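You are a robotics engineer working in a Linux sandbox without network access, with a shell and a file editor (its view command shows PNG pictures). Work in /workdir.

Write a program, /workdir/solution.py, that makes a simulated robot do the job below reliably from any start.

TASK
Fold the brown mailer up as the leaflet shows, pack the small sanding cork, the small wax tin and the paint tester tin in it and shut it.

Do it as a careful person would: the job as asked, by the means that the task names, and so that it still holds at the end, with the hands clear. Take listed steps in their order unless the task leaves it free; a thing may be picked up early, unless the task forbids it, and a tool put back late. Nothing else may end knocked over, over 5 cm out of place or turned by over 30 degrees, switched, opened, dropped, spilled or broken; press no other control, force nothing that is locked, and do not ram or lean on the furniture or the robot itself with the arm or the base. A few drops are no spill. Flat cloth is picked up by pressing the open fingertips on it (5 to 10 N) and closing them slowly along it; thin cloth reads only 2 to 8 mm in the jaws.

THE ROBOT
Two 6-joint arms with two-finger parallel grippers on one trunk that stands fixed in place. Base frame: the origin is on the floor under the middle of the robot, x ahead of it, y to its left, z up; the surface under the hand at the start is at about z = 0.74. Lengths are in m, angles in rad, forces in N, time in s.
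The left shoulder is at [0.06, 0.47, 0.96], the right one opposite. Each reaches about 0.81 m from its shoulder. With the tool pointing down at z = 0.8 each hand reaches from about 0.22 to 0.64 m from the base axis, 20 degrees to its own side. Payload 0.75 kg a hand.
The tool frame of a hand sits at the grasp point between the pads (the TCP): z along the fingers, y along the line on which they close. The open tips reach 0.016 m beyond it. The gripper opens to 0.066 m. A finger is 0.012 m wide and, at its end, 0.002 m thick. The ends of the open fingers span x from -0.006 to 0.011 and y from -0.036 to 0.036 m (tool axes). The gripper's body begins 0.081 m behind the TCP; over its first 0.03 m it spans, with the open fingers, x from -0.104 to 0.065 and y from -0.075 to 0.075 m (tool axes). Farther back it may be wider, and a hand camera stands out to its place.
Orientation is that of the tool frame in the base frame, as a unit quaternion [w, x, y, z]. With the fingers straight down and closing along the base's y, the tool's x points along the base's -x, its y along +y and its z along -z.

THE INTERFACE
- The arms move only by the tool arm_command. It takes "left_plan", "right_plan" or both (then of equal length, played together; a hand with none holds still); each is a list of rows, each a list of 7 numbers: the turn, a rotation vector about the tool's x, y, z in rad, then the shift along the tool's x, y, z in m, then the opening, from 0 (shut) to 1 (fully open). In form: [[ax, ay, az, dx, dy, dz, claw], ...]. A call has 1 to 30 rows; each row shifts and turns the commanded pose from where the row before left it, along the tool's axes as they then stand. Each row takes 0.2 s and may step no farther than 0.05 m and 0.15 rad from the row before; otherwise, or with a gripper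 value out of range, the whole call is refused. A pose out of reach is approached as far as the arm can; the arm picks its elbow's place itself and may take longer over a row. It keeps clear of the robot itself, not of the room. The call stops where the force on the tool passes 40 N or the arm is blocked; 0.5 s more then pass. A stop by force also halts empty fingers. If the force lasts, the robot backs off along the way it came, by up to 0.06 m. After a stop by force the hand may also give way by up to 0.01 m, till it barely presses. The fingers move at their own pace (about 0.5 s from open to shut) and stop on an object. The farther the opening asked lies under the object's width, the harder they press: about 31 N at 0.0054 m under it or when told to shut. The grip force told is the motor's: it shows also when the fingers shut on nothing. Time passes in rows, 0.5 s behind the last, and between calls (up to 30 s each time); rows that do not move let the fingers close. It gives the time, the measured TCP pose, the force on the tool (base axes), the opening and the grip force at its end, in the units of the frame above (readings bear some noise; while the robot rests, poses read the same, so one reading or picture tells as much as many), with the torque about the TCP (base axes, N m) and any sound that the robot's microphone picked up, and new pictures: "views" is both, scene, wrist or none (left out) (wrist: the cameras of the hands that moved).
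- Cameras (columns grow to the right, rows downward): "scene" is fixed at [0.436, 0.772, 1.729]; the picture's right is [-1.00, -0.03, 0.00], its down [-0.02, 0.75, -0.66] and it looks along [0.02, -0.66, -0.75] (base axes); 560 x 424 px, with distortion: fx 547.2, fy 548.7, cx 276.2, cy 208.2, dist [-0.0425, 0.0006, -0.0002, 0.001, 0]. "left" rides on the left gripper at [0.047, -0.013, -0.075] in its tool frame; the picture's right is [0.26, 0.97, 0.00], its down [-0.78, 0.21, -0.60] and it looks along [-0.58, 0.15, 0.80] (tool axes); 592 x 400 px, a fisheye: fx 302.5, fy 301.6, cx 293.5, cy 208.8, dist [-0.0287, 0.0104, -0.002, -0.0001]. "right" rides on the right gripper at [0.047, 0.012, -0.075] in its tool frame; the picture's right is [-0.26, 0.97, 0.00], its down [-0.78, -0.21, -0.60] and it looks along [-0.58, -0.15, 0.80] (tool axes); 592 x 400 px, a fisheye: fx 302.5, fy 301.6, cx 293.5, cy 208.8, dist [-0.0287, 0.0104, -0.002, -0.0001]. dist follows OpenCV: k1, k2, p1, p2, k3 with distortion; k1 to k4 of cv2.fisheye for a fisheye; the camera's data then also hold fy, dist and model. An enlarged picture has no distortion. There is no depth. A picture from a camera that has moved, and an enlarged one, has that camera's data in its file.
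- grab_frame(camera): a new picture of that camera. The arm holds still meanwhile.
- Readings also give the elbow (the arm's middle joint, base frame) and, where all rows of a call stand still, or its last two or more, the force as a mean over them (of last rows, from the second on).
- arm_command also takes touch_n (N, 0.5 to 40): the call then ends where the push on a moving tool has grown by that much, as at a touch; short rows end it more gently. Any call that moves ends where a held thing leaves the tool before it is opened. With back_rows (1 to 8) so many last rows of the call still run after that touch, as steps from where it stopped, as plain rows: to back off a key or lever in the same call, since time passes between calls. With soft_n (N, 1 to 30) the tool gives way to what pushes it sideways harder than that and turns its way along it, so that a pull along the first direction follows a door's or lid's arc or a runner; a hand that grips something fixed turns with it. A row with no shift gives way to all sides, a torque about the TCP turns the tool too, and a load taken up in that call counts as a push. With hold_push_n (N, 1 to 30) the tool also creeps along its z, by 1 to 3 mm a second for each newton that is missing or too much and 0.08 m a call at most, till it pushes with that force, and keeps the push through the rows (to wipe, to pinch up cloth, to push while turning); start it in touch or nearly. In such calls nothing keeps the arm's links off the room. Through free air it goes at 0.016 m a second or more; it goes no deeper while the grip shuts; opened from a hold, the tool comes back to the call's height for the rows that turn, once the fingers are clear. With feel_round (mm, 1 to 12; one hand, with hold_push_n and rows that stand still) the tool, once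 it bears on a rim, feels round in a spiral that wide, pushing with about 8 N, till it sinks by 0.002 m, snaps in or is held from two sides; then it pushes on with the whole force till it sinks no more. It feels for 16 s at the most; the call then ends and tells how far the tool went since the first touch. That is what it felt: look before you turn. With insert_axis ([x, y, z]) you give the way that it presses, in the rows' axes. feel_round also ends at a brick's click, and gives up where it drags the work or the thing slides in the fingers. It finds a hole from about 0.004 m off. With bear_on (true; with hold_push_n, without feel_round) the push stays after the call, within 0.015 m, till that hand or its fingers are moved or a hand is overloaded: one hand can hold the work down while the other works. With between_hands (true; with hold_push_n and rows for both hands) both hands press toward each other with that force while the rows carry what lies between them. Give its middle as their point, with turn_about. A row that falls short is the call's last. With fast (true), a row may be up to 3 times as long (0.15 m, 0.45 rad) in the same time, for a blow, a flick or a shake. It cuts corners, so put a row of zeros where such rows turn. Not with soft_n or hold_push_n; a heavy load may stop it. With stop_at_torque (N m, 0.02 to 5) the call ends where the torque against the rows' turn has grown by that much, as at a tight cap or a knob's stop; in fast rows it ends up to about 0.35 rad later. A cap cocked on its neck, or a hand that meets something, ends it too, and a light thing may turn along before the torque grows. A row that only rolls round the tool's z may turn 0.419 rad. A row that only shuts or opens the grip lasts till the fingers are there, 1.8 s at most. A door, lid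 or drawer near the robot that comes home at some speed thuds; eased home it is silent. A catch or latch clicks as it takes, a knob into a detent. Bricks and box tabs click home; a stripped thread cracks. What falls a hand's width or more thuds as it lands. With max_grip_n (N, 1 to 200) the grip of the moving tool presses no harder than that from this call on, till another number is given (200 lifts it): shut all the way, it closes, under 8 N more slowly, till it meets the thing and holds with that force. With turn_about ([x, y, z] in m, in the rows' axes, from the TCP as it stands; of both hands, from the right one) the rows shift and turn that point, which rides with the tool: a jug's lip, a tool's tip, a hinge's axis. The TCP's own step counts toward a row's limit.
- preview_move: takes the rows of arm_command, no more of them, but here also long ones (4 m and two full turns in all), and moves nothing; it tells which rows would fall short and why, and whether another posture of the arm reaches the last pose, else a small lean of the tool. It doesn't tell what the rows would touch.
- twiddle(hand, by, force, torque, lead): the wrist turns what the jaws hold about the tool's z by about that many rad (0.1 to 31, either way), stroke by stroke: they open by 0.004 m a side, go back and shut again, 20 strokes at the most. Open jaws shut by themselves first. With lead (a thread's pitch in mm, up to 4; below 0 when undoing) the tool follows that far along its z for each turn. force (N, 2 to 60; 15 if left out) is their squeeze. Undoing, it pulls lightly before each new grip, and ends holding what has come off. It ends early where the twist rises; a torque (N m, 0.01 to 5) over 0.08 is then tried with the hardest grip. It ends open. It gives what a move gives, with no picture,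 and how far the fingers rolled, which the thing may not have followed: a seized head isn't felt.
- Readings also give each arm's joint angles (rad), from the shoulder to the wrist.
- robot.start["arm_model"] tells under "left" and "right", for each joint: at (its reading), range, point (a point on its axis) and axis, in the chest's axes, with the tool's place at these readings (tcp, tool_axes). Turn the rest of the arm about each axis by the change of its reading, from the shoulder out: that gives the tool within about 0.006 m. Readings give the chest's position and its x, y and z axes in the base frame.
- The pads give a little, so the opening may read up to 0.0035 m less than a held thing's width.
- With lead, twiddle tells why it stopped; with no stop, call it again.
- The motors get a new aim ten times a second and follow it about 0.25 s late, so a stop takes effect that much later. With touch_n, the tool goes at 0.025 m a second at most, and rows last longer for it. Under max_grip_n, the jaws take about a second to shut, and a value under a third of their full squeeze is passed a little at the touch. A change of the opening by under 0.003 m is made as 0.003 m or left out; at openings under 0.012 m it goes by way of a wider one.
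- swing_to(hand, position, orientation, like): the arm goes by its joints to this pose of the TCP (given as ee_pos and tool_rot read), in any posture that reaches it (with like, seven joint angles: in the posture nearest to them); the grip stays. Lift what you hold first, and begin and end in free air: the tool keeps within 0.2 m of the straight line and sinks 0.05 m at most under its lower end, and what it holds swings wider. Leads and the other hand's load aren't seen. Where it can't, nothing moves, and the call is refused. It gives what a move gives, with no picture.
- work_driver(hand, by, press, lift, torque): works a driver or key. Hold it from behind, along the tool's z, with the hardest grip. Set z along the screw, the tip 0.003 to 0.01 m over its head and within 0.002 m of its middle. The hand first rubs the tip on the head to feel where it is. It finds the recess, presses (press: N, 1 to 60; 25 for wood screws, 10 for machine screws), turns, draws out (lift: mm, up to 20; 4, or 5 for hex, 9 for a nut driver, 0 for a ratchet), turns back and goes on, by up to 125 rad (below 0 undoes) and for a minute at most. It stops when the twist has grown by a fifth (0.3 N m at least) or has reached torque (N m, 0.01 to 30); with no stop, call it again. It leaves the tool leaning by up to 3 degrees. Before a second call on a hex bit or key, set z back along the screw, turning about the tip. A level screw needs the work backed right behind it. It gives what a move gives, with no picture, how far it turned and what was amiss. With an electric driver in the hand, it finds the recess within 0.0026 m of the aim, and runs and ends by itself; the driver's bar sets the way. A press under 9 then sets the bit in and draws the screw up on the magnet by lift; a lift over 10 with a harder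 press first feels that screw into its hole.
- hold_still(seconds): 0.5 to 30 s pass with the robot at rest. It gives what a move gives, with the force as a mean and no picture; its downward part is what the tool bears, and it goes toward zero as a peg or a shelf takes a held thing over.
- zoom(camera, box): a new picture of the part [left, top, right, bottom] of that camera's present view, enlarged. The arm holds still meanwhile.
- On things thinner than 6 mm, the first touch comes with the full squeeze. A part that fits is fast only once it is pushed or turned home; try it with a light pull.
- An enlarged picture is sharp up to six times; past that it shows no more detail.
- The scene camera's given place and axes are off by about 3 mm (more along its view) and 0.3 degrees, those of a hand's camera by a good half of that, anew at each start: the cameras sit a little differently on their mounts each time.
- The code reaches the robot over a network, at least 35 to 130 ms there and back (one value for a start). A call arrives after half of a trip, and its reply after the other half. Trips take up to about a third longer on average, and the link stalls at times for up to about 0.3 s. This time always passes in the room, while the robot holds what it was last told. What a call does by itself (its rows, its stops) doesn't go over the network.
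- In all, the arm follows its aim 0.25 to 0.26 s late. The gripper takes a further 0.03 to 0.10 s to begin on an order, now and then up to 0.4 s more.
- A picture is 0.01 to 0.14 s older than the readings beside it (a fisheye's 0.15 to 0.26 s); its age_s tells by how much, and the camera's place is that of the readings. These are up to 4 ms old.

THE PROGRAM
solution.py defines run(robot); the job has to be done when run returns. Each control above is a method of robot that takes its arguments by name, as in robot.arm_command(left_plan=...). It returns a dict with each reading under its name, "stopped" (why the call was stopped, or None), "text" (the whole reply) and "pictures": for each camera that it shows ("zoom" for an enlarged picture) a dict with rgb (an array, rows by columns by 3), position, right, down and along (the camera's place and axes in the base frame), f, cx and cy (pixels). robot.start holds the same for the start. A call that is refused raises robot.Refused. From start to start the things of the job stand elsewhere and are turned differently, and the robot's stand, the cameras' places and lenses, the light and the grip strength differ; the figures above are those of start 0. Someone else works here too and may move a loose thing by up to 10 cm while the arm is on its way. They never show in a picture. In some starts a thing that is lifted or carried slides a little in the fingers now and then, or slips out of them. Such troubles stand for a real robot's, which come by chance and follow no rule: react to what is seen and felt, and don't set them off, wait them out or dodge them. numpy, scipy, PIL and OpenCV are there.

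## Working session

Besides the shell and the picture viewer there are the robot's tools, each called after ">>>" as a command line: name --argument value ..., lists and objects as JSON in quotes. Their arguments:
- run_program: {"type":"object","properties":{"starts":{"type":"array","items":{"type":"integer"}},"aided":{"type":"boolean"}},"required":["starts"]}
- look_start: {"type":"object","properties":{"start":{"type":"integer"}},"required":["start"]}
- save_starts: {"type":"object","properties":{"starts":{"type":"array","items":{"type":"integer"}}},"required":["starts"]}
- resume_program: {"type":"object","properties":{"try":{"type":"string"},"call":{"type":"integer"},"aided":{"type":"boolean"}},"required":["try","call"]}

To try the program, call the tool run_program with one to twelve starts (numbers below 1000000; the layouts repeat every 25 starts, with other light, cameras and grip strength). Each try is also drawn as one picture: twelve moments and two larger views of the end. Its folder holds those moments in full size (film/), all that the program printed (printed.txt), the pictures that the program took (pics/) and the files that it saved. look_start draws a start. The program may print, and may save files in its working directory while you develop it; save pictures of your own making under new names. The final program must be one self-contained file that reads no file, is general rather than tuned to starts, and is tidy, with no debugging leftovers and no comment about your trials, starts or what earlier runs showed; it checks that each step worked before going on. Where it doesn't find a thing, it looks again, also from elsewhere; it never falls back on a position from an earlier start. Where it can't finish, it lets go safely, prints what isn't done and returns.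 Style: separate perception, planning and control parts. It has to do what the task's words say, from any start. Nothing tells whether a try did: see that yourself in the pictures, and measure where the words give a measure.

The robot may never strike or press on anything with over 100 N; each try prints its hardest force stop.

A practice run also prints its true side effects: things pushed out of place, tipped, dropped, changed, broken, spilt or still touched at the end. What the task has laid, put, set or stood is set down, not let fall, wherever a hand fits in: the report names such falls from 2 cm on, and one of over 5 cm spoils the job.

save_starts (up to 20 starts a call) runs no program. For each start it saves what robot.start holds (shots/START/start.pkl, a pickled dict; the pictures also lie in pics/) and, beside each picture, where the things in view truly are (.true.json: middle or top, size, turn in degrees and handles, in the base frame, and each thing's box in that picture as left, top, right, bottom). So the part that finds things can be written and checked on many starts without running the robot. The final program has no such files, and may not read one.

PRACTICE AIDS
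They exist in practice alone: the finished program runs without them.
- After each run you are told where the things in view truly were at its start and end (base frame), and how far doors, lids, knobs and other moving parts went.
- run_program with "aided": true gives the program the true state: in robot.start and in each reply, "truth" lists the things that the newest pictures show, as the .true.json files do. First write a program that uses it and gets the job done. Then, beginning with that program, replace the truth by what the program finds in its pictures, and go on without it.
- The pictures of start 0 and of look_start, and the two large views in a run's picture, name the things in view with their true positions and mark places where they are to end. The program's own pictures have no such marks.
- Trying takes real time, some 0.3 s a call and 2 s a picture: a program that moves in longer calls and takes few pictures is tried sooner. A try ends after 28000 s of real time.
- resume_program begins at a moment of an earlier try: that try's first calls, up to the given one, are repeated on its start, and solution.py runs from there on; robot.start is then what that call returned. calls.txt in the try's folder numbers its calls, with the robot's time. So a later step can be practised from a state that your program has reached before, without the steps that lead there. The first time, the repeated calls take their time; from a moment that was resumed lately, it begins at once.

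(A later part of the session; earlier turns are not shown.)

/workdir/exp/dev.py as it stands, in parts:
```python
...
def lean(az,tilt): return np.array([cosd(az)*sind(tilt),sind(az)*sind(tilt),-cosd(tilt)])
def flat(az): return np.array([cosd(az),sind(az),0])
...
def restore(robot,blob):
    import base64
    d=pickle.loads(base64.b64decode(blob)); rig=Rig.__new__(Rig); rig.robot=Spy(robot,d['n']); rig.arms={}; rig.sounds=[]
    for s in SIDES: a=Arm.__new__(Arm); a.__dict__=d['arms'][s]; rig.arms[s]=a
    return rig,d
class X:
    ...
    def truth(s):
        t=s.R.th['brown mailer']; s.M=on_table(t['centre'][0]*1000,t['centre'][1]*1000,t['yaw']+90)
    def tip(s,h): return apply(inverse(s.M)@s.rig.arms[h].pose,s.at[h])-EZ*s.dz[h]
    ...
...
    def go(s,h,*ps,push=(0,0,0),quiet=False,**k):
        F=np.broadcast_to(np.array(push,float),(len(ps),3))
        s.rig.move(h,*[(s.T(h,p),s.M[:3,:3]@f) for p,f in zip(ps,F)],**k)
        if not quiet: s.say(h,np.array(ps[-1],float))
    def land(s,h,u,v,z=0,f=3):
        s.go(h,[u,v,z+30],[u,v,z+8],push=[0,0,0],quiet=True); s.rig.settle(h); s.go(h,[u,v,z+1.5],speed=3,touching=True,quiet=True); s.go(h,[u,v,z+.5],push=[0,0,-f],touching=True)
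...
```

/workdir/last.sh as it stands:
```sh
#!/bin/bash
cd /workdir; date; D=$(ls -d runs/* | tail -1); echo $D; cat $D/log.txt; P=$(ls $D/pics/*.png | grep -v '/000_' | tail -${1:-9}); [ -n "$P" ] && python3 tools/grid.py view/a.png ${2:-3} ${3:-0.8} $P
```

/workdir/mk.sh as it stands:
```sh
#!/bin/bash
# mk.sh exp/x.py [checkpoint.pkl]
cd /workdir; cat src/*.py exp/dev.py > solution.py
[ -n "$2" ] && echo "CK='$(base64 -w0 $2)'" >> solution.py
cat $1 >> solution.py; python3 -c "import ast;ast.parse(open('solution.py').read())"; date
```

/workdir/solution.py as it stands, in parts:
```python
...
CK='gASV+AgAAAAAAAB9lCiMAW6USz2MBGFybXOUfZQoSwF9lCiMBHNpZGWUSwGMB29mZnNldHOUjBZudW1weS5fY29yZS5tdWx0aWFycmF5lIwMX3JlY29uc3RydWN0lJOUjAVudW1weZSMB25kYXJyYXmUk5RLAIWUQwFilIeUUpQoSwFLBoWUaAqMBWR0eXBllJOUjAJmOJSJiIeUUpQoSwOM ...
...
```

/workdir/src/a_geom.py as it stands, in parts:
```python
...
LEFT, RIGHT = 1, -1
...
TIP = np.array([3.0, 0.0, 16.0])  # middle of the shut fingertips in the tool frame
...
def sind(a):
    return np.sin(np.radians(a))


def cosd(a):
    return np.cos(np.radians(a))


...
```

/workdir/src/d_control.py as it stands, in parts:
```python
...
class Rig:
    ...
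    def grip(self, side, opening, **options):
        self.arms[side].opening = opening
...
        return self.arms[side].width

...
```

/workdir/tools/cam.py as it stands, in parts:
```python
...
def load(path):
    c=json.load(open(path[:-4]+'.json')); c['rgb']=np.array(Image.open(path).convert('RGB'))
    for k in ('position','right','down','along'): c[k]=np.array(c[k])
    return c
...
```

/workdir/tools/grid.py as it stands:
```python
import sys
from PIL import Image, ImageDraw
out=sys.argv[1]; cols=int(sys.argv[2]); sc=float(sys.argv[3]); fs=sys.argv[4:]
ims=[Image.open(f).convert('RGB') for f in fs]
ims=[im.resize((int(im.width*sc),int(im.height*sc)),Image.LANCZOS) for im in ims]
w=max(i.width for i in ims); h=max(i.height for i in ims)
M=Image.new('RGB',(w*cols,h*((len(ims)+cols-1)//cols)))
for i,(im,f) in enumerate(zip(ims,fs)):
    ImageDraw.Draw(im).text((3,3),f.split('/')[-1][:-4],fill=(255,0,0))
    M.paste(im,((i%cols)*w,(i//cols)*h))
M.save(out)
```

```bash
cd /workdir && cat src/*.py
```

```text
import cv2
import numpy as np
from scipy.ndimage import map_coordinates
from scipy.optimize import least_squares
from scipy.spatial.transform import Rotation

# ======================================================================================
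# Geometry and kinematics. Lengths are in mm, joint angles in rad, other angles in degrees.
# ======================================================================================

LEFT, RIGHT = 1, -1
SIDES = (LEFT, RIGHT)
NAME = {LEFT: "left", RIGHT: "right"}
TABLE_Z = 740.0
EX, EY, EZ = np.eye(3)

UPPER_ARM = np.array([59.55, 0.0, 300.0])
FOREARM, HAND_LENGTH = 300.0, 199.8
JOINT_LOW = np.array([-3.05, -1.81, 0.04, -3.05, -1.83, -3.05])
JOINT_HIGH = np.array([3.05, 1.22, 3.10, 3.05, 2.19, 3.05])
TIP = np.array([3.0, 0.0, 16.0])  # middle of the shut fingertips in the tool frame
FULL_OPENING = 66.0


def unit(v):
    v = np.asarray(v, float)
    return v / (np.linalg.norm(v, axis=-1, keepdims=True) + 1e-12)


def sind(a):
    return np.sin(np.radians(a))


def cosd(a):
    return np.cos(np.radians(a))


def wrap(a):
    return (a + 180.0) % 360.0 - 180.0


def heading(v):
    return np.degrees(np.arctan2(v[1], v[0]))


def turn(axis, degrees):
    return cv2.Rodrigues(np.radians(degrees) * unit(axis))[0]


def rotvec(R):
    return Rotation.from_matrix(R).as_rotvec()


def pose(R=None, p=(0, 0, 0)):
    T = np.eye(4)
    if R is not None:
        T[:3, :3] = R
    T[:3, 3] = p
    return T


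def inverse(T):
    return pose(T[:3, :3].T, -T[:3, :3].T @ T[:3, 3])


def apply(T, points):
    return np.asarray(points, float) @ T[:3, :3].T + T[:3, 3]


def turn_about(point, axis, degrees):
    R = turn(axis, degrees)
    return pose(R, point - R @ point)


def shifted(T, by):
    return pose(p=by) @ T


def on_table(x, y, yaw):
    return pose(turn(EZ, yaw), (x, y, TABLE_Z))


def blend(A, B, s):
    """The pose a share s of the way from A to B; the fingertips go straight."""
    R = A[:3, :3] @ cv2.Rodrigues(s * rotvec(A[:3, :3].T @ B[:3, :3]))[0]
    return pose(R, (1 - s) * apply(A, TIP) + s * apply(B, TIP) - R @ TIP)


def _rz(a):
    c, s = np.cos(a), np.sin(a)
    return np.array([[c, -s, 0], [s, c, 0], [0, 0, 1.0]])


def _ry(a):
    c, s = np.cos(a), np.sin(a)
    return np.array([[c, 0, s], [0, 1.0, 0], [-s, 0, c]])


def shoulder(side):
    return np.array([60.0, 470.0 * side, 960.0])


def forward(side, q):
    """Tool pose of an arm. Both arms use the right arm's joint signs here."""
    upper = _rz(q[0]) @ _ry(q[1])
    fore = upper @ _ry(q[2])
    R = fore @ _rz(q[3]) @ _ry(q[4]) @ _rz(q[5])
    return pose(R, shoulder(side) + upper @ UPPER_ARM + FOREARM * fore[:, 2] + HAND_LENGTH * R[:, 2])


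def jacobian(side, q, point):
    here = apply(forward(side, q), point)
    return np.array([apply(forward(side, q + d), point) - here for d in 1e-5 * np.eye(6)]).T / 1e-5


def solve_arm(side, T, near=None, margin=0.0):
    """Joint angles for a tool pose, nearest to `near` (else the least twisted); None if out of reach."""
    w = T[:3, 3] - HAND_LENGTH * T[:3, 2] - shoulder(side)
    upper, kink = np.linalg.norm(UPPER_ARM), np.arctan2(UPPER_ARM[0], UPPER_ARM[2])
    reach = np.linalg.norm(w)
    if not 120 < reach < upper + FOREARM - 1 - 100 * margin:
        return None
    bend = np.arccos((reach**2 - upper**2 - FOREARM**2) / (2 * upper * FOREARM))
    lean = np.arctan2(np.hypot(w[0], w[1]), w[2]) - np.arctan2(FOREARM * np.sin(bend), upper + FOREARM * np.cos(bend))
    waist = np.arctan2(w[1], w[0])
    M = (_rz(waist) @ _ry(lean + bend)).T @ T[:3, :3]
    best, best_cost = None, np.inf
    for s in (1, -1):
        q = np.array([waist, lean - kink, bend + kink, np.arctan2(s * M[1, 2], s * M[0, 2]),
                      s * np.arccos(np.clip(M[2, 2], -1, 1)), np.arctan2(s * M[2, 1], -s * M[2, 0])])
        cost = abs(q[3]) if near is None else np.abs(q - near).sum()
        if cost < best_cost and np.all(q > JOINT_LOW + margin) and np.all(q < JOINT_HIGH - margin):
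            best, best_cost = q, cost
    return best


class Trouble(Exception):
    """A step could not be done."""


# ======================================================================================
# The mailer. Its frame lies on the table under the middle of the floor panel:
# x (u) runs toward the lid, y (v) to the left, z up. Panels are given as they lie flat.
# ======================================================================================

CARD = 2.7
HALF_DEPTH, HALF_WIDTH, WALL = 54.0, 88.3, 58.0
EAR_V, WALL_TOP_V, INNER_V, INNER_END_V = 85.0, 146.4, 153.2, 207.7
LID_U, TUCK_U, TUCK_END_U, WING_V = 112.0, 216.0, 266.7, 77.0
EAR_END_V, WING_END_V = 133.7, 125.3


class Panel:
    """A stiff panel on a crease. `creased` lists the polygon's sides that are creases, not cuts."""

    def __init__(self, parent, hinge, outward, polygon, creased):
        self.parent = parent
        self.hinge = np.array([*hinge, CARD / 2])
        self.outward = np.array([*outward, 0.0])
        self.axis = np.cross(self.outward, EZ)
        self.polygon = np.array(polygon, float)
        self.creased = [i % len(polygon) for i in creased]


def _both_halves(half):
    return half + [(u, -v) for u, v in half[::-1]]


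def _build_panels():
    panels = {
        "floor": Panel(None, (0, 0), (1, 0), _both_halves([(-54, 88.3), (54, 88.3)]), [0, 1, 2, 3]),
        "front": Panel("floor", (-HALF_DEPTH, 0), (-1, 0),
                       _both_halves([(-54, 85), (-112, 85), (-112, 10.5), (-104.5, 7.4), (-101.5, 0.1)]), [0, -2, -1]),
        "back": Panel("floor", (HALF_DEPTH, 0), (1, 0), _both_halves([(54, 85), (112, 85)]), [0, 1, 2, 3]),
        "lid": Panel("back", (LID_U, 0), (1, 0), _both_halves([(112, 77), (216, 77)]), [0, 1, 2, 3]),
        "tuck": Panel("lid", (TUCK_U, 0), (1, 0), _both_halves(
            [(216, 72.3), (246.7, 72.3), (254.4, 70.8), (260.8, 66.4), (265.2, 60), (266.7, 52.3)]), [-1]),
    }
    ear = [(57, 85), (57, 129.7), (61, 133.7), (93.7, 133.7), (108.2, 109.3), (109.2, 85)]
    wing = [(114, 77), (116, 87.3), (122.3, 97.3), (130.7, 107), (143, 116.7), (158, 125.3), (191.7, 125.3), (208.5, 77)]
    for s in SIDES:
        for name, parent, polygon, creased in (
            ("front ear", "front", [(-u, v) for u, v in ear], [-1]),
            ("back ear", "back", ear, [-1]),
            ("outer", "floor", [(-55, 88.3), (-55, 146.4), (55, 146.4), (55, 88.3)], [1, 3]),
            ("top", ("outer", s), [(-51, 146.4), (-51, 153.2), (51, 153.2), (51, 146.4)], [1, 3]),
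            ("inner", ("top", s), [(-50.7, 153.2), (-48, 207.7), (48, 207.7), (50.7, 153.2)], [3]),
            ("wing", "lid", wing, [-1]),
        ):
            panels[name, s] = Panel(parent, (0, s * polygon[0][1]), (0, s), [(u, s * v) for u, v in polygon], creased)
    return panels


PANELS = _build_panels()


class Mailer:
    """Where the mailer lies and how far each crease is folded."""

    def __init__(self, frame, folds=None):
        self.frame = frame
        self.folds = {name: 0.0 for name in PANELS} | (folds or {})

    def folded(self, folds):
        return Mailer(self.frame, self.folds | folds)

    def placement(self, name):
        """Takes a point of a panel from the flat blank to the mailer's frame."""
        panel = PANELS[name]
        if panel.parent is None:
            return np.eye(4)
        return self.placement(panel.parent) @ turn_about(panel.hinge, panel.axis, self.folds[name])


# ======================================================================================
# Perception
# ======================================================================================


class View:
    """A picture with its camera. `frame` has the columns right, down, along and position."""

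    def __init__(self, picture, frame=None):
        self.rgb = np.asarray(picture["rgb"])
        self.focal = np.array([picture["f"], picture.get("fy", picture["f"])])
        self.centre = np.array([picture["cx"], picture["cy"]])
        self.model, self.dist = picture.get("model"), picture.get("dist")
        self.frame = frame if frame is not None else self.reported_frame(picture)

    @staticmethod
    def reported_frame(picture):
        R = Rotation.from_matrix(np.stack([picture[k] for k in ("right", "down", "along")], 1)).as_matrix()
        return pose(R, 1000 * np.asarray(picture["position"]))

    def project(self, points, frame=None):
        x, y, z = np.moveaxis(apply(inverse(self.frame if frame is None else frame), points), -1, 0)
        if self.model == "fisheye":
            r = np.hypot(x, y) + 1e-9
            angle = np.minimum(np.arctan2(r, z), 1.6)
            scale = angle * np.polyval([*self.dist[::-1], 1], angle**2) / r
            x, y = x * scale, y * scale
        else:
            x, y = x / np.maximum(z, 1), y / np.maximum(z, 1)
            if self.dist is not None:
                k1, k2, p1, p2, k3 = self.dist
                r2 = np.minimum(x * x + y * y, 2)
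                gain = 1 + k1 * r2 + k2 * r2**2 + k3 * r2**3
                x, y = (x * gain + 2 * p1 * x * y + p2 * (r2 + 2 * x * x),
                        y * gain + p1 * (r2 + 2 * y * y) + 2 * p2 * x * y)
        return np.stack([x, y], -1) * self.focal + self.centre


def sample(image, pixels):
    return map_coordinates(image, [pixels[..., 1], pixels[..., 0]], order=1, cval=0.0)


# ======================================================================================
# Control
# ======================================================================================


class Arm:
    """One arm: its readings, its calibration and the lead that its sticky joints need."""

    PLAY = np.array([0.002, 0.012, 0.008, 0.003, 0.005, 0.003])
    STIFFNESS = np.array([55.0, 300.0, 250.0, 20.0, 100.0, 10.0])  # N m per rad

    def __init__(self, side, reply):
        self.side = side
        self.offsets = np.zeros(6)
        self.lead_up, self.lead_down = self.PLAY.copy(), -self.PLAY
        self.read(reply)
        self.opening = self.width
        self.resume()

    def read(self, reply):
        name, s = NAME[self.side], -self.side
        q = np.array(reply[name + "_joint angles"])[[0, 1, 3, 4, 5, 6]] * [s, 1, 1, s, 1, s]
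        missing = 1000 * np.array(reply[name + "_ee_pos"]) - forward(self.side, q)[:3, 3]
        self.q = q + np.linalg.pinv(jacobian(self.side, q, np.zeros(3))) @ missing
        self.width = 1000 * reply[name + "_width"]
        self.force = np.array(reply[name + "_ft_force"])

    def resume(self):
        """Takes the present place as the last command."""
        self.aim = self.q.copy()
        self.sense = np.zeros(6)
        self.push = np.zeros(3)
        self.command = forward(self.side, self.q)

    @property
    def pose(self):
        return forward(self.side, self.q + self.offsets)

    @property
    def goal(self):
        return forward(self.side, self.aim + self.offsets)

    @property
    def miss(self):
        """From where the fingertips were sent to where they are."""
        return apply(self.pose, TIP) - apply(self.goal, TIP)

    @property
    def lead(self):
        return (self.lead_up + self.lead_down + self.sense * (self.lead_up - self.lead_down)) / 2

    def joints_along(self, poses):
        path = [self.aim + self.offsets]
        for T in poses:
            q = solve_arm(self.side, T, path[-1])
            if q is None:
                raise Trouble(f"the {NAME[self.side]} hand cannot reach {np.round(T[:3, 3])}")
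            path.append(q)
        return np.array(path[1:]) - self.offsets

    def stay(self, rows):
        return [(self.aim, self.push)] * rows

    def next_command(self, aim, push):
        self.sense = np.clip(self.sense + (aim - self.aim) / 0.001, -1, 1)
        self.aim, self.push = aim, push
        torque = jacobian(self.side, aim, TIP).T @ self.push / 1000 if self.push.any() else 0.0
        self.sense = np.clip(self.sense + np.where(np.abs(torque / self.STIFFNESS) > 0.002, 2 * np.sign(torque), 0), -1, 1)
        return forward(self.side, aim + self.lead + torque / self.STIFFNESS)

    def row_to(self, command):
        step = inverse(self.command) @ command
        self.command = command
        claw = np.clip(self.opening / FULL_OPENING, 0, 1)
        return [float(x) for x in (*rotvec(step[:3, :3]), *step[:3, 3] / 1000, claw)]

    def learn_lead(self):
        """After a move in free air: what is missing at each joint is added to its lead."""
        missing = np.clip(self.aim - self.q, -0.02, 0.02)
        self.lead_up += missing * np.where(self.sense > -0.5, 1, 0.3)
        self.lead_down += missing * np.where(self.sense < 0.5, 1, 0.3)
        play = np.clip(self.lead_up - self.lead_down, self.PLAY, 3.5 * self.PLAY)
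        self.lead_down = np.where(self.sense > 0, self.lead_up - play, self.lead_down)
        self.lead_up = self.lead_down + play


class Rig:
    """Moves the hands along true poses."""

    def __init__(self, robot):
        self.robot = robot
        self.arms = {side: Arm(side, robot.start) for side in SIDES}
        self.sounds = []

    def follow(self, paths, speed=25.0, touching=False):
        """Takes each hand in `paths` through its waypoints, all in step; `speed` is in mm a row.

        A waypoint is a pose, or a pose and the force (N) that the fingertips are to exert there.
        """
        dense = {side: [(self.arms[side].goal, self.arms[side].push)] for side in paths}
        for waypoints in zip(*paths.values()):
            legs = {side: (dense[side][-1], w if isinstance(w, tuple) else (w, np.zeros(3)))
                    for side, w in zip(paths, waypoints)}
            rows = max(self._rows_needed(a[0], b[0], speed) for a, b in legs.values())
            for side, (a, b) in legs.items():
                dense[side] += [(blend(a[0], b[0], s), (1 - s) * a[1] + s * b[1]) for s in np.linspace(0, 1, rows + 1)[1:]]
        joint_paths = {}
        for side, steps in dense.items():
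            poses, pushes = zip(*steps[1:])
            joint_paths[side] = list(zip(self.arms[side].joints_along(poses), pushes))
        return self.play(joint_paths, touching)

    def move(self, side, *waypoints, speed=25.0, touching=False):
        return self.follow({side: waypoints}, speed, touching)

    def settle(self, *sides, within=1.0):
        """Brings hands that hang free onto their goals."""
        for _ in range(4):
            late = [side for side in sides if np.linalg.norm(self.arms[side].miss) > within]
            if not late:
                return
            for side in late:
                arm = self.arms[side]
                missing = arm.aim - arm.q
                arm.sense = np.where(np.abs(missing) > 0.0012, np.sign(missing), arm.sense)
            self.play({side: self.arms[side].stay(1) for side in late})

    def grip(self, side, opening, **options):
        self.arms[side].opening = opening
        self.play({side: self.arms[side].stay(2)}, touching=True, **options)
        return self.arms[side].width

    def play(self, joint_paths, touching=False, **options):
        """Sends joint paths as rows. Returns why the robot stopped, or None."""
        arms = [self.arms[side] for side in joint_paths]
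        plans = {arm.side: [] for arm in arms}
        for aims in zip(*joint_paths.values()):
            legs = [(arm.command, arm.next_command(*aim)) for arm, aim in zip(arms, aims)]
            rows = max(self._rows_needed(A, B, 45.0, 0.148) for A, B in legs)
            for arm, (A, B) in zip(arms, legs):
                plans[arm.side] += [arm.row_to(blend(A, B, (i + 1) / rows)) for i in range(rows)]
        for first in range(0, len(plans[arms[0].side]), 30):
            reply = self.robot.arm_command(
                **{NAME[side] + "_plan": plan[first:first + 30] for side, plan in plans.items()}, **options)
            self.read(reply)
            if reply["stopped"]:
                for arm in arms:
                    arm.resume()
                return reply["stopped"]
        for arm in arms:
            if not touching and not arm.push.any():
                arm.learn_lead()
        return None

    def read(self, reply):
        for arm in self.arms.values():
            arm.read(reply)

    @staticmethod
    def _rows_needed(A, B, speed, turn_speed=0.12):
        way = np.linalg.norm(apply(B, TIP) - apply(A, TIP))
        return max(1, int(np.ceil(max(way / speed, np.linalg.norm(rotvec(A[:3, :3].T @ B[:3, :3])) / turn_speed))))
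```

```bash
cd /workdir && cat exp/dev.py exp/e5.py
```

```text
# ---- development helpers (never in the final program)
import pickle,os,time
T0=time.time()
np.set_printoptions(precision=1,suppress=True,linewidth=200)
class Spy:
    def __init__(s,robot,n0=0): s.r=robot; s.start=robot.start; s.Refused=robot.Refused; s.n=n0; s.last=robot.start; s.th={}; s._t(robot.start)
    def _t(s,r):
        for t in r.get('truth',[]): s.th[t['name'].replace('brown mailer ','')]=dict(t,n=s.n)
    def __getattr__(s,k):
        def f(**kw):
            s.n+=1; r=getattr(s.r,k)(**kw); s.last=r; s._t(r)
            ex={a:b for a,b in r.items() if a not in('text','t','truth','pictures','stops so far') and not a.startswith(('stopped ','left_','right_','chest','left joints','right joints')) and b}
            if ex: LOG('  call',s.n,ex)
            return r
        return f
    def ang(s,*names):
        return ' '.join(f"{n}={s.th[n]['now']:.0f}{'' if s.th[n]['n']==s.n else '?'}" for n in (names or [k for k,v in s.th.items() if abs(v.get('now',0))>1]) if n in s.th)
    def box(s):
        t=s.th['brown mailer']; o=f"box {t['centre']} {t['yaw']} {t['tilt']}"; same=o==s.__dict__.get('_b'); s._b=o; return '' if same else o
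def LOG(*a):
    with open('log.txt','a') as f: print(*a,file=f)
_half=[(-101.5,0),(-104.5,7.4),(-112,10.5),(-112,85),(-109.2,85),(-108.2,109.3),(-93.7,133.7),(-61,133.7),(-57,129.7),(-55,129.7),(-55,146.2),(-51,146.2),(-48,207.7),(-39,207.7),(-37,210.7),(-20,210.7),(-18,207.7),(18,207.7),(20,210.7),(37,210.7),(39,207.7),(48,207.7),(51,146.2),(55,146.2),(55,129.7),(57,129.7),(61,133.7),(93.7,133.7),(108.2,109.3),(109.2,85),(112,85),(112,77),(114,77),(116,87.3),(122.3,97.3),(130.7,107),(143,116.7),(158,125.3),(191.7,125.3),(208.5,77),(216,77),(216,72.3),(246.7,72.3),(254.4,70.8),(260.8,66.4),(265.2,60),(266.7,52.3)]
def _outline():
    poly=np.array(_half+[(u,-v) for u,v in _half[:0:-1]]); P=[];N=[]
    for a,b in zip(poly,np.roll(poly,-1,0)):
        L=np.linalg.norm(b-a); n=int(L/4)
        if L>=9:
            for s in (np.arange(n)+.5)/n: P.append([*(a+(b-a)*s),CARD]); N.append(np.array([-(b-a)[1],(b-a)[0],0])/L)
    return np.array(P),np.array(N)
def nudge(x): return pose(cv2.Rodrigues(np.asarray(x[3:6],float))[0],x[:3])
def match_flat(view,M):
    P,N=_outline(); T=np.cross(N,EZ)
    im=cv2.GaussianBlur(view.rgb.astype(np.float32),(0,0),0.7); s=im.sum(2); dm=im[...,0]-im[...,2]; ch=dm/(s+60)
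    ok=cv2.erode((cv2.GaussianBlur(s,(0,0),2)>230).astype(np.uint8),np.ones((7,7))).astype(np.float32)
    C0=inverse(M)@view.frame; x=np.zeros(6)
    for it,rng in enumerate([40,40,40,30,20,12,8,5,4,4]):
        C=C0@nudge(x); p=view.project(P,C); t=unit(view.project(P+T*.1,C)-p); n=np.c_[-t[:,1],t[:,0]]
        n*=np.sign(((view.project(P+N*.1,C)-p)*n).sum(1))[:,None]
        ds=np.arange(-rng,rng+.1,.25 if rng<10 else 1); q=p[:,None]+n[:,None]*ds[None,:,None]
        I=ch if rng>10 else dm/500
        g=(sample(I,q-n[:,None]*1.2)-sample(I,q+n[:,None]*1.2))*sample(ok,q)
        j=g.argmax(1); good=(g.max(1)>0.03)&(j>0)&(j<len(ds)-1); tg=p+n*ds[j][:,None]
        f=lambda x: np.r_[((view.project(P[good],C0@nudge(x))-tg[good])*n[good]).sum(1),x[:3]/(.3 if it<3 else 3 if it<6 else 100)]
        r=least_squares(f,x,loss='cauchy',f_scale=max(0.5,rng/8),x_scale=[1]*3+[.005]*3); x=r.x
    return P[good],tg[good],n[good],np.median(abs(r.fun))
def tool(point,along,closing,at=TIP):
    z=unit(along); y=unit(np.asarray(closing,float)-z*(z@np.asarray(closing,float))); R=np.stack([np.cross(y,z),y,z],1)
    return pose(R,np.asarray(point,float)-R@at)
def lean(az,tilt): return np.array([cosd(az)*sind(tilt),sind(az)*sind(tilt),-cosd(tilt)])
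def flat(az): return np.array([cosd(az),sind(az),0])
def mount0(side):
    r=unit([.257*side,.966,0]); a=unit([-.577,.153*side,.802]); r=unit(r-a*(a@r)); return pose(np.stack([r,np.cross(a,r),a],1),[47.3,-12.5*side,-75.8])
def dev_calibrate(rig,M):
    obs=[]; c=apply(M,[50,0,0])
    for side in (RIGHT,LEFT):
        rig.move(-side,tool([300,-side*330,980],-EZ,flat(90+side*30)))
        az=heading(c-shoulder(side))
        for roll,laz,tilt,hgt in ((-85,-20,15,140),(-40,50,30,90),(0,0,5,150),(20,-55,32,90),(85,20,15,140)):
            T=tool([0,0,0],lean(az+laz,tilt),flat(az+90+roll)); d=T[:3,2]+.6*(T@mount0(side))[:3,2]
            T=shifted(T,c+d/d[2]*hgt); rig.move(side,T,T,T,speed=35)
            v=View(rig.robot.grab_frame(camera=NAME[side])['pictures'][NAME[side]],rig.arms[side].pose@mount0(side))
            P,tg,n,e=match_flat(v,M); LOG('cal',side,len(P),round(e,2))
            if e<.35: obs.append((side,rig.arms[side].q.copy(),v,P,tg,n))
    sig=np.tile([.03]*6+[1.7]*3+[.003]*3,2)
    def res(x):
        o=[x/sig*1.5]
        for side,q,v,P,tg,n in obs:
            y=x[:12] if side==LEFT else x[12:]
            o.append(((v.project(apply(M,P),forward(side,q+y[:6])@mount0(side)@nudge(y[6:]))-tg)*n).sum(1))
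        return np.concatenate(o)
    x=least_squares(res,np.zeros(24),x_scale=sig,loss='soft_l1',f_scale=3).x
    r=least_squares(res,x,x_scale=sig,loss='soft_l1'); LOG('calib',r.x/sig,np.median(abs(r.fun)))
    for side,y in zip(SIDES,r.x.reshape(2,12)): rig.arms[side].offsets=y[:6]; rig.arms[side].mount=mount0(side)@nudge(y[6:])
def save(rig,name,**extra):
    pickle.dump(dict(n=rig.robot.n,arms={s:a.__dict__ for s,a in rig.arms.items()},**extra),open(f'ck_{name}.pkl','wb')); LOG('CHECKPOINT',name,rig.robot.n)
def restore(robot,blob):
    import base64
    d=pickle.loads(base64.b64decode(blob)); rig=Rig.__new__(Rig); rig.robot=Spy(robot,d['n']); rig.arms={}; rig.sounds=[]
    for s in SIDES: a=Arm.__new__(Arm); a.__dict__=d['arms'][s]; rig.arms[s]=a
    return rig,d
class X:
    "experiment helper in the mailer frame"
    def __init__(s,rig,M): s.rig=rig; s.R=rig.robot; s.M=M; s.at={LEFT:TIP,RIGHT:TIP}; s.o={}; s.dz={LEFT:0,RIGHT:0}
    def truth(s):
        t=s.R.th['brown mailer']; s.M=on_table(t['centre'][0]*1000,t['centre'][1]*1000,t['yaw']+90)
    def tip(s,h): return apply(inverse(s.M)@s.rig.arms[h].pose,s.at[h])-EZ*s.dz[h]
    def T(s,h,p,o=None): return s.M@tool(np.array(p)+EZ*s.dz[h],*(o or s.o[h]),at=s.at[h])
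    def say(s,h,p=''): LOG(s.R.n,int(time.time()-T0),NAME[h][0],p,'->',s.tip(h),'F',s.M[:3,:3].T@s.rig.arms[h].force,s.R.ang(),s.R.box())
    def go(s,h,*ps,push=(0,0,0),quiet=False,**k):
        F=np.broadcast_to(np.array(push,float),(len(ps),3))
        s.rig.move(h,*[(s.T(h,p),s.M[:3,:3]@f) for p,f in zip(ps,F)],**k)
        if not quiet: s.say(h,np.array(ps[-1],float))
    def land(s,h,u,v,z=0,f=3):
        s.go(h,[u,v,z+30],[u,v,z+8],push=[0,0,0],quiet=True); s.rig.settle(h); s.go(h,[u,v,z+1.5],speed=3,touching=True,quiet=True); s.go(h,[u,v,z+.5],push=[0,0,-f],touching=True)
    def zoom(s,p,hw=80):
        v=View(s.scene); c=v.project(apply(s.M,p)); w=hw*v.focal[0]/np.linalg.norm(apply(s.M,p)-v.frame[:3,3])
        s.R.zoom(camera='scene',box=[int(max(0,c[0]-w*1.33)),int(max(0,c[1]-w)),int(min(560,c[0]+w*1.33)),int(min(424,c[1]+w))])
def run(robot):
    rig,d=restore(robot,CK); R=rig.robot; x=X(rig,d['M'])
    x.truth(); x.dz={LEFT:1.4,RIGHT:2.4}
    x.at[RIGHT]=TIP+[0,-31,0]; U=78
    arc=lambda a,r:[U,-85-r*cosd(a),z+r*sind(a)]
    for tilt,N in ((3,4),(20,4),(40,4),(55,4)):
        LOG('tilt',tilt,N); x.truth()
        x.o[RIGHT]=(lean(90,tilt),flat(90))
        x.land(RIGHT,U,-138,0,1); z=x.tip(RIGHT)[2]
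        x.go(RIGHT,[U,-133,z],push=[0,N,-1],touching=True,speed=2); r=-x.tip(RIGHT)[1]-85
        R.zoom(camera='right',box=[130,130,250,220])
        for a in (4,8,13): x.go(RIGHT,arc(a,r),push=[0,N*cosd(a),-N*sind(a)],touching=True,speed=3)
        x.go(RIGHT,arc(13,r+15))
```

View /workdir/start0/pics/000_scene.png

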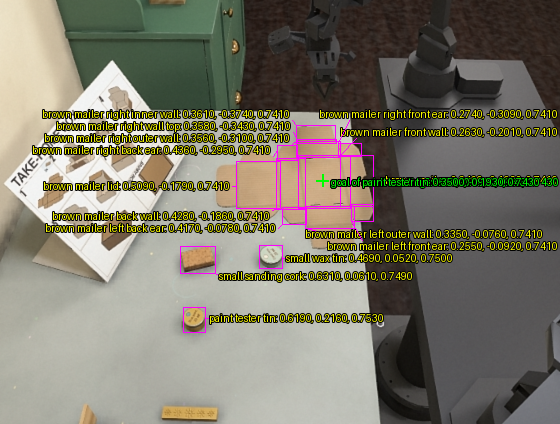

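```bash
cd /workdir && ls -la view pics runs/013_start19 runs/013_start19/film; cat runs/013_start19/log.txt; python3 -c "
import json
t=json.load(open('shots/19/pics/000_scene.true.json'))
for x in (t if isinstance(t,list) else t['things']): print(x)
"
```

```text
pics:
total 8
drwxr-xr-x  2 agent agent 4096 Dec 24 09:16 .
drwxr-xr-x 10 agent agent 4096 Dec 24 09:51 ..

runs/013_start19:
total 1336
drwxr-xr-x  4 agent agent    4096 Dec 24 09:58 .
drwxr-xr-x 14 agent agent    4096 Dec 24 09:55 ..
-rw-r--r--  1 agent agent    2300 Jan  1  1970 calls.txt
drwxr-xr-x  2 agent agent    4096 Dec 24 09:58 film
-rw-r--r--  1 agent agent 1311603 Jan  1  1970 film.png
-rw-r--r--  1 agent agent    2168 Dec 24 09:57 log.txt
drwxr-xr-x  2 agent agent    4096 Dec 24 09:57 pics
-rw-r--r--  1 agent agent       0 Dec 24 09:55 printed.txt
-rw-r--r--  1 agent agent   27150 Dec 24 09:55 solution.py

runs/013_start19/film:
total 2828
drwxr-xr-x 2 agent agent   4096 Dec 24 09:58 .
drwxr-xr-x 4 agent agent   4096 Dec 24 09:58 ..
-rw-r--r-- 1 agent agent 253724 Jan  1  1970 00_46s.png
-rw-r--r-- 1 agent agent 241191 Jan  1  1970 01_52s.png
-rw-r--r-- 1 agent agent 236383 Jan  1  1970 02_57s.png
-rw-r--r-- 1 agent agent 235580 Jan  1  1970 03_69s.png
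-rw-r--r-- 1 agent agent 235294 Jan  1  1970 04_82s.png
-rw-r--r-- 1 agent agent 237745 Jan  1  1970 05_87s.png
-rw-r--r-- 1 agent agent 235901 Jan  1  1970 06_92s.png
-rw-r--r-- 1 agent agent 236315 Jan  1  1970 07_98s.png
-rw-r--r-- 1 agent agent 236296 Jan  1  1970 08_104s.png
-rw-r--r-- 1 agent agent 236029 Jan  1  1970 09_115s.png
-rw-r--r-- 1 agent agent 236055 Jan  1  1970 10_122s.png
-rw-r--r-- 1 agent agent 246803 Jan  1  1970 11_123s.png

view:
total 10636
drwxr-xr-x  2 agent agent    4096 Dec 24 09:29 .
drwxr-xr-x 10 agent agent    4096 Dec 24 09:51 ..
-rw-r--r--  1 agent agent  691999 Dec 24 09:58 a.png
-rw-r--r--  1 agent agent 1039750 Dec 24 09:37 b.png
-rw-r--r--  1 agent agent 3065501 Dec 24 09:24 m0.png
-rw-r--r--  1 agent agent 3027173 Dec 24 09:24 m1.png
-rw-r--r--  1 agent agent 2256878 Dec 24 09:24 m2.png
-rw-r--r--  1 agent agent  790702 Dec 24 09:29 rect_raw.png
tilt 3 4
64 76 r [  78.  -138.     0.5] -> [  78.4 -138.1   -0.2] F [-3.  -2.4  3.9]  box [0.301, -0.064, 0.741] -89.0 0
65 78 r [  78.  -133.    -0.2] -> [  79.4 -133.4    0.3] F [ -7.6 -12.9   4.2]  
67 84 r [  78.  -133.3    3.2] -> [  79.5 -133.1    0.6] F [ 0.3 -7.4 -7. ]  
68 86 r [  78.  -132.9    6.6] -> [  79.4 -132.7    4.2] F [ 1.4 -5.8 -7.3] right back ear=5 
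69 88 r [  78.  -132.2   10.7] -> [  79.9 -132.6    7.4] F [-0.4 -6.9 -5.5] right back ear=9 
70 90 r [  78.  -146.8   14.1] -> [  80.7 -144.    14. ] F [ 6.3  4.6 -3.8]  
tilt 20 4
77 104 r [  78.  -138.     0.5] -> [  79.9 -136.7    1. ] F [-2.7 -1.5  3.9]  
78 107 r [  78. -133.    1.] -> [  77.3 -133.4    0.7] F [ -6.3 -10.2   2.8]  
80 112 r [  78.  -133.3    4.3] -> [  77.4 -133.1    2. ] F [ 0.6 -6.9 -6.5] right back ear=2 
81 114 r [  78.  -132.9    7.7] -> [  77.3 -132.7    5.2] F [ 0.2 -5.8 -7.3] right back ear=5 
82 116 r [  78.  -132.2   11.9] -> [  70.6 -120.7   11.9] F [-0.8  0.6 -6.4]  
83 117 r [  78.  -146.8   15.2] -> [  78.  -147.3   14.4] F [ 5.4  3.2 -5. ]  
tilt 40 4
89 128 r [  78.  -138.     0.5] -> [  78.7 -137.4    0.7] F [-3.1 -2.   3. ]  
90 131 r [  78.  -133.     0.7] -> [  77.1 -133.2    1.1] F [-6.3 -9.2  3.3]  
92 135 r [  78.  -133.1    4. ] -> [  79.9 -132.5    5.6] F [ 5.3 -5.4 -7.2] right back ear=5 
93 137 r [  78.  -132.8    7.4] -> [  80.3 -131.9    8.6] F [ 3.  -4.  -6.3] right back ear=8 box [0.302, -0.064, 0.741] -88.0 0
94 139 r [  78.  -132.    11.5] -> [  80.2 -130.9   12.6] F [ 2.1 -5.5 -5.5] right back ear=13 
95 140 r [  78.  -146.6   14.9] -> [  78.4 -145.6   16.3] F [ 5.9  2.5 -5.6]  
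tilt 55 4
100 150 r [  78.  -138.     0.5] -> [  76.4 -138.2    0.5] F [-4.2 -1.4  6.1]  
101 152 r [  78.  -133.     0.5] -> [  76.5 -133.5    0.6] F [-2.9 -7.1  5.1]  
103 156 r [  78.  -133.4    3.9] -> [  76.3 -132.9    2.8] F [ 5.6 -3.3 -6.4] right back ear=3 
104 158 r [  78.  -133.     7.3] -> [  76.3 -132.8    5.4] F [ 4.9 -3.2 -7.1] right back ear=6 
105 160 r [  78.  -132.3   11.5] -> [  76.6 -132.1    9. ] F [ 4.9 -2.9 -7.3] right back ear=10 
106 162 r [  78.  -146.9   14.8] -> [  78.2 -148.9   13.4] F [ 5.9  1.5 -5.8]  
{'name': 'brown mailer', 'centre': [0.297, -0.059, 0.741], 'size': [0.176, 0.108, 0.003], 'yaw': -90.0, 'tilt': 0, 'foot_top_z': [0.74, 0.743], 'box': [109, 268, 195, 348]}
{'name': 'small sanding cork', 'centre': [0.324, 0.331, 0.749], 'size': [0.044, 0.068, 0.019], 'yaw': 111.0, 'tilt': 0, 'foot_top_z': [0.74, 0.759], 'box': [188, 167, 221, 188]}
{'name': 'brown mailer inside', 'top': [0.301, -0.059, 0.743], 'size': [0.132, 0.081], 'yaw': -90.0}
{'name': 'small wax tin', 'centre': [0.401, 0.208, 0.75], 'size': [0.05, 0.05, 0.02], 'yaw': 74.0, 'tilt': 0, 'foot_top_z': [0.74, 0.76], 'box': [219, 200, 243, 221]}
{'name': 'paint tester tin', 'centre': [0.493, 0.274, 0.753], 'size': [0.044, 0.044, 0.026], 'yaw': -133.0, 'tilt': 0, 'foot_top_z': [0.74, 0.766], 'box': [265, 182, 285, 203]}
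{'name': 'brown mailer back wall', 'centre': [0.38, -0.059, 0.741], 'moves': 'turns', 'axis': [0.0, -1.0, 0.0], 'pivot': [0.351, -0.059, 0.741], 'now': -0.0, 'shut_open': [90.0, 0.0], 'box': [175, 271, 225, 348]}
{'name': 'brown mailer left back ear', 'centre': [0.378, 0.05, 0.741], 'handles': [[0.374, 0.068, 0.741]], 'moves': 'turns', 'axis': [1.0, 0.0, 0.0], 'pivot': [0.38, 0.026, 0.741], 'now': 0.0, 'shut_open': [90.0, 0.0], 'box': [195, 253, 224, 273]}
{'name': 'brown mailer left outer wall', 'centre': [0.296, 0.058, 0.741], 'moves': 'turns', 'axis': [1.0, 0.0, 0.0], 'pivot': [0.296, 0.029, 0.741], 'now': -0.0, 'shut_open': [90.0, 0.0], 'box': [138, 247, 199, 270]}
{'name': 'brown mailer left wall top', 'centre': [0.296, 0.091, 0.741], 'moves': 'turns', 'axis': [1.0, 0.0, 0.0], 'pivot': [0.296, 0.087, 0.741], 'now': 0.0, 'shut_open': [90.0, 0.0], 'box': [147, 245, 198, 249]}
{'name': 'brown mailer lid', 'centre': [0.461, -0.059, 0.741], 'moves': 'turns', 'axis': [0.0, -1.0, 0.0], 'pivot': [0.409, -0.059, 0.741], 'now': -0.0, 'shut_open': [90.0, 0.0], 'box': [211, 275, 280, 346]}
{'name': 'brown mailer left lid wing', 'centre': [0.461, 0.04, 0.741], 'handles': [[0.472, 0.059, 0.741]], 'moves': 'turns', 'axis': [1.0, 0.0, 0.0], 'pivot': [0.459, 0.018, 0.741], 'now': 0.0, 'shut_open': [90.0, 0.0], 'box': [225, 259, 275, 277]}
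{'name': 'brown mailer front wall', 'centre': [0.214, -0.059, 0.741], 'moves': 'turns', 'axis': [0.0, 1.0, 0.0], 'pivot': [0.243, -0.059, 0.741], 'now': -0.0, 'shut_open': [90.0, 0.0], 'box': [75, 267, 137, 343]}
{'name': 'brown mailer left inner wall', 'centre': [0.296, 0.123, 0.741], 'handles': [[0.296, 0.143, 0.741]], 'moves': 'turns', 'axis': [1.0, 0.0, 0.0], 'pivot': [0.296, 0.094, 0.741], 'now': 0.0, 'shut_open': [90.0, 0.0], 'box': [148, 227, 201, 247]}
{'name': 'brown mailer left front ear', 'centre': [0.215, 0.049, 0.741], 'handles': [[0.218, 0.068, 0.741]], 'moves': 'turns', 'axis': [1.0, 0.0, 0.0], 'pivot': [0.213, 0.026, 0.741], 'now': -0.0, 'shut_open': [90.0, 0.0], 'box': [108, 251, 142, 269]}
{'name': 'brown mailer right back ear', 'centre': [0.378, -0.167, 0.741], 'handles': [[0.375, -0.186, 0.741]], 'moves': 'turns', 'axis': [-1.0, 0.0, 0.0], 'pivot': [0.381, -0.144, 0.741], 'now': 0.0, 'shut_open': [90.0, 0.0], 'box': [171, 345, 210, 373]}
{'name': 'brown mailer right outer wall', 'centre': [0.297, -0.177, 0.741], 'moves': 'turns', 'axis': [-1.0, 0.0, 0.0], 'pivot': [0.297, -0.147, 0.741], 'now': -0.0, 'shut_open': [90.0, 0.0], 'box': [97, 344, 176, 379]}
```

```bash
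cd /workdir && cat exp/e4.py; cat > exp/e6.py <<'EOF'
def run(robot):
    rig,d=restore(robot,CK); R=rig.robot; x=X(rig,d['M'])
    x.truth(); x.dz={LEFT:1.4,RIGHT:2.4}
    x.at[RIGHT]=TIP+[0,-31,0]; U=78; N=5
    arc=lambda a,r:[U,-85-r*cosd(a),z+r*sind(a)]
    x.o[RIGHT]=(lean(90,40),flat(90))
    x.land(RIGHT,U,-138,0,1); z=x.tip(RIGHT)[2]
    x.go(RIGHT,[U,-133,z],push=[0,N,-1],touching=True,speed=2); r=-x.tip(RIGHT)[1]-85
    for aa in ((3,6,10),(15,20),(25,30),(35,40),(45,50),(55,60)):
        x.go(RIGHT,*[arc(a,r) for a in aa],push=[[0,N*cosd(a),-N*sind(a)] for a in aa],touching=True,speed=3)
    x.go(RIGHT,arc(60,r+12))
    x.go(RIGHT,arc(30,r+20),[U,-150,8])
    rig.grip(RIGHT,0); x.at[RIGHT]=TIP
    x.go(RIGHT,[U,-140,8]); 
    z=1.35
    for top in (90,115,140,160):
        x.go(RIGHT,*[arc(a,36) for a in np.linspace(20,top,10)],speed=8,touching=True)
        x.go(RIGHT,*[arc(a,36) for a in np.linspace(top,20,10)],speed=8,touching=True)
    R.hold_still(seconds=10); x.say(RIGHT)
    R.grab_frame(camera='right'); R.grab_frame(camera='scene')
EOF
./mk.sh exp/e6.py runs/012_start19/ck_ear.pkl
```

```text
def run(robot):
    rig,d=restore(robot,CK); R=rig.robot; x=X(rig,d['M']); x.scene=R.grab_frame(camera='scene')['pictures']['scene']
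    for a in rig.arms.values(): a.push=np.zeros(3)
    x.truth(); x.dz={LEFT:1.4,RIGHT:2.1}
    x.o[LEFT]=(lean(-70,20),flat(20)); x.land(LEFT,30,20,CARD,15); x.truth()
    rig.arms[RIGHT].opening=60; x.at[RIGHT]=TIP+[0,-31,0]
    x.o[RIGHT]=(lean(90,58),flat(90)); U=80
    x.land(RIGHT,U,-138,0,2); z=x.tip(RIGHT)[2]
    for v in (-134,-130,-126,-122,-118,-114): x.go(RIGHT,[U,v,z],push=[0,1,-2],touching=True,speed=2)
    R.zoom(camera='right',box=[130,130,250,220])
    v0=x.tip(RIGHT)[1]; r=-v0-85-5
    arc=lambda a,r:[U,-85-r*cosd(a),z+r*sind(a)]
    for a in (10,20,30,45): x.go(RIGHT,arc(a,r),push=[0,0,0],touching=True,speed=3)
    R.grab_frame(camera='right')
    x.go(RIGHT,arc(45,r+20)); R.grab_frame(camera='right')
    R.hold_still(seconds=10); x.say(RIGHT)
    save(rig,'ear',M=x.M)
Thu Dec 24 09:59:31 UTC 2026
```

>>> resume_program --try "012_start19" --call 61 --aided true

```text
start 19: the program ran to its end; ended at 138 s after 26 calls; force stops 0; side effects: wm box is still touched; picture: runs/014_start19/film.png
truly, at the start (base frame, m): brown mailer middle [0.297, -0.059, 0.741], turned -90.0 degrees; small sanding cork middle [0.324, 0.331, 0.749], turned 111.0 degrees; brown mailer inside top [0.301, -0.059, 0.743], turned -90.0 degrees; small wax tin middle [0.401, 0.208, 0.75], turned 74.0 degrees; paint tester tin middle [0.493, 0.274, 0.753], turned -133.0 degrees; brown mailer back wall middle [0.38, -0.059, 0.741], turned to -0.0 degrees (shut 90.0, open 0.0); brown mailer left back ear middle [0.378, 0.05, 0.741], turned to 0.0 degrees (shut 90.0, open 0.0); brown mailer left outer wall middle [0.296, 0.058, 0.741], turned to -0.0 degrees (shut 90.0, open 0.0); brown mailer left wall top middle [0.296, 0.091, 0.741],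 turned to 0.0 degrees (shut 90.0, open 0.0); brown mailer lid middle [0.461, -0.059, 0.741], turned to -0.0 degrees (shut 90.0, open 0.0); brown mailer left lid wing middle [0.461, 0.04, 0.741], turned to 0.0 degrees (shut 90.0, open 0.0); brown mailer front wall middle [0.214, -0.059, 0.741], turned to -0.0 degrees (shut 90.0, open 0.0); brown mailer left inner wall middle [0.296, 0.123, 0.741], turned to 0.0 degrees (shut 90.0, open 0.0); brown mailer left front ear middle [0.215, 0.049, 0.741], turned to -0.0 degrees (shut 90.0, open 0.0); brown mailer right back ear middle [0.378, -0.167, 0.741], turned to 0.0 degrees (shut 90.0, open 0.0); brown mailer right outer wall middle [0.297, -0.177, 0.741], turned to -0.0 degrees (shut 90.0, open 0.0)
truly, at the end (base frame, m): brown mailer middle [0.305, -0.063, 0.741], turned -86.0 degrees; small sanding cork middle [0.324, 0.331, 0.749], turned 111.0 degrees; brown mailer inside top [0.309, -0.063, 0.743], turned -86.0 degrees; small wax tin middle [0.401, 0.208, 0.75], turned 74.0 degrees; paint tester tin middle [0.493, 0.274, 0.753], turned -133.0 degrees; brown mailer right back ear middle [0.394, -0.145, 0.765], turned to 80.7 degrees (shut 90.0, open 0.0); brown mailer back wall middle [0.388, -0.057, 0.741], turned to 0.0 degrees (shut 90.0, open 0.0); brown mailer right wall top middle [0.317, -0.212, 0.742], turned to -0.0 degrees (shut 90.0, open 0.0); brown mailer right outer wall middle [0.315, -0.18, 0.742], turned to 0.0 degrees (shut 90.0, open 0.0); brown mailer right inner wall middle [0.32, -0.244, 0.742], turned to -0.0 degrees (shut 90.0, open 0.0); brown mailer left outer wall middle [0.296, 0.054, 0.742], turned to 0.1 degrees (shut 90.0, open 0.0); brown mailer left back ear middle [0.378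, 0.052, 0.742], turned to 0.1 degrees (shut 90.0, open 0.0); brown mailer right lid wing middle [0.478, -0.148, 0.742], turned to 0.2 degrees (shut 90.0, open 0.0); brown mailer front wall middle [0.223, -0.07, 0.742], turned to 0.0 degrees (shut 90.0, open 0.0); brown mailer left wall top middle [0.294, 0.086, 0.742], turned to -0.0 degrees (shut 90.0, open 0.0); brown mailer lid middle [0.469, -0.05, 0.742], turned to 0.0 degrees (shut 90.0, open 0.0)
truly, parts that move: brown mailer back wall turns from 90 (shut) to 0 (open) degrees: -0 at the start, -0 to 1 on the way, 0 at the end; brown mailer left back ear turns from 90 (shut) to 0 (open) degrees: 0 at the start, 0 to 0.1 on the way, 0.1 at the end; brown mailer left outer wall turns from 90 (shut) to 0 (open) degrees: -0 at the start, -0 to 0.1 on the way, 0.1 at the end; brown mailer left wall top turns from 90 (shut) to 0 (open) degrees: 0 at the start, 0 to 0 on the way, -0 at the end; brown mailer lid turns from 90 (shut) to 0 (open) degrees: -0 at the start, -0 to 0.1 on the way, 0 at the end; brown mailer left lid wing turns from 90 (shut) to 0 (open) degrees: 0 at the start, 0 to 0 on the way, 0 at the end; brown mailer front wall turns from 90 (shut) to 0 (open) degrees: -0 at the start, -0 to 0.1 on the way, 0 at the end; brown mailer left inner wall turns from 90 (shut) to 0 (open) degrees: 0 at the start, 0 to 0 on the way, 0 at the end
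```

```bash
cd /workdir && ./last.sh 2 2 1
```

```text
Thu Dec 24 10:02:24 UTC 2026
runs/014_start19
65 24 r [  78.  -138.     0.5] -> [  77.8 -138.1    0.3] F [-5.6 -2.9  5.9]  box [0.301, -0.064, 0.741] -89.0 0
66 27 r [  78.  -133.     0.3] -> [  77.3 -133.7    0.7] F [-5.4 -9.6  3. ]  
67 30 r [  78.  -133.     8.7] -> [  79.  -132.2    7.5] F [ 3.4 -5.5 -7. ] right back ear=7 
68 33 r [  78.  -130.8   16.9] -> [  79.3 -130.2   15.4] F [ 2.6 -4.6 -5.6] right back ear=17 box [0.301, -0.064, 0.741] -88.0 0
69 36 r [  78.  -127.2   24.6] -> [  78.8 -129.1   19.2] F [ 3.6 -4.5 -2.6] right back ear=22 
70 38 r [  78.  -122.3   31.6] -> [  78.6 -128.5   20. ] F [ 1.1 -5.8 -5.6] right back ear=22 
71 41 r [  78.  -116.3   37.6] -> [  78.5 -125.    26.8] F [ 1.4 -6.2 -2.5] right back ear=32 
72 44 r [  78.  -109.4   42.4] -> [  78.4 -123.1   29.7] F [ 1.8 -7.3 -0.6] right back ear=35 
73 45 r [  78.  -115.4   52.8] -> [  77.2 -115.4   51.6] F [ 5.8  2.9 -4.5] right back ear=12 
74 47 r [  78. -150.    8.] -> [  79.  -148.6   10.7] F [1.8 0.4 2.9] right back ear=12 
76 52 r [  78. -140.    8.] -> [  78.  -140.1    8.1] F [ 0.7 -0.   3. ] right back ear=12 
77 58 r [ 78.  -85.   37.4] -> [ 86.1 -83.8  48.6] F [-4.4 -4.8 17.7] right back ear=86 box [0.305, -0.063, 0.741] -86.0 0
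78 63 r [  78.  -118.8   13.7] -> [  88.2 -125.6   15.1] F [ 6.3 -2.   3.5] right back ear=20 
79 70 r [ 78.  -69.8  34. ] -> [ 80.9 -72.1  33.5] F [-4.3 -4.2  4.8] right back ear=105 
80 76 r [  78.  -118.8   13.7] -> [  78.5 -119.1   12.6] F [0.7 0.8 2.7] right back ear=52 
81 86 r [ 78.  -57.4  24.5] -> [ 79.1 -58.6  23.7] F [-4.2 -4.   4.4] right back ear=134 
82 95 r [  78.  -118.8   13.7] -> [  78.4 -118.6   13.1] F [1.3 0.6 2.3] right back ear=68 
83 100 r [ 78.  -51.2  13.7] -> [ 79.  -51.3  14.1] F [-4.5 -3.3  4.7] right back ear=157 
84 107 r [  78.  -118.8   13.7] -> [  78.7 -117.6   13.7] F [ 0.6 -0.2  3.7] right back ear=81 
85 117 r  -> [  78.7 -117.6   13.7] F [ 0.6 -0.2  3.7] right back ear=81 
```

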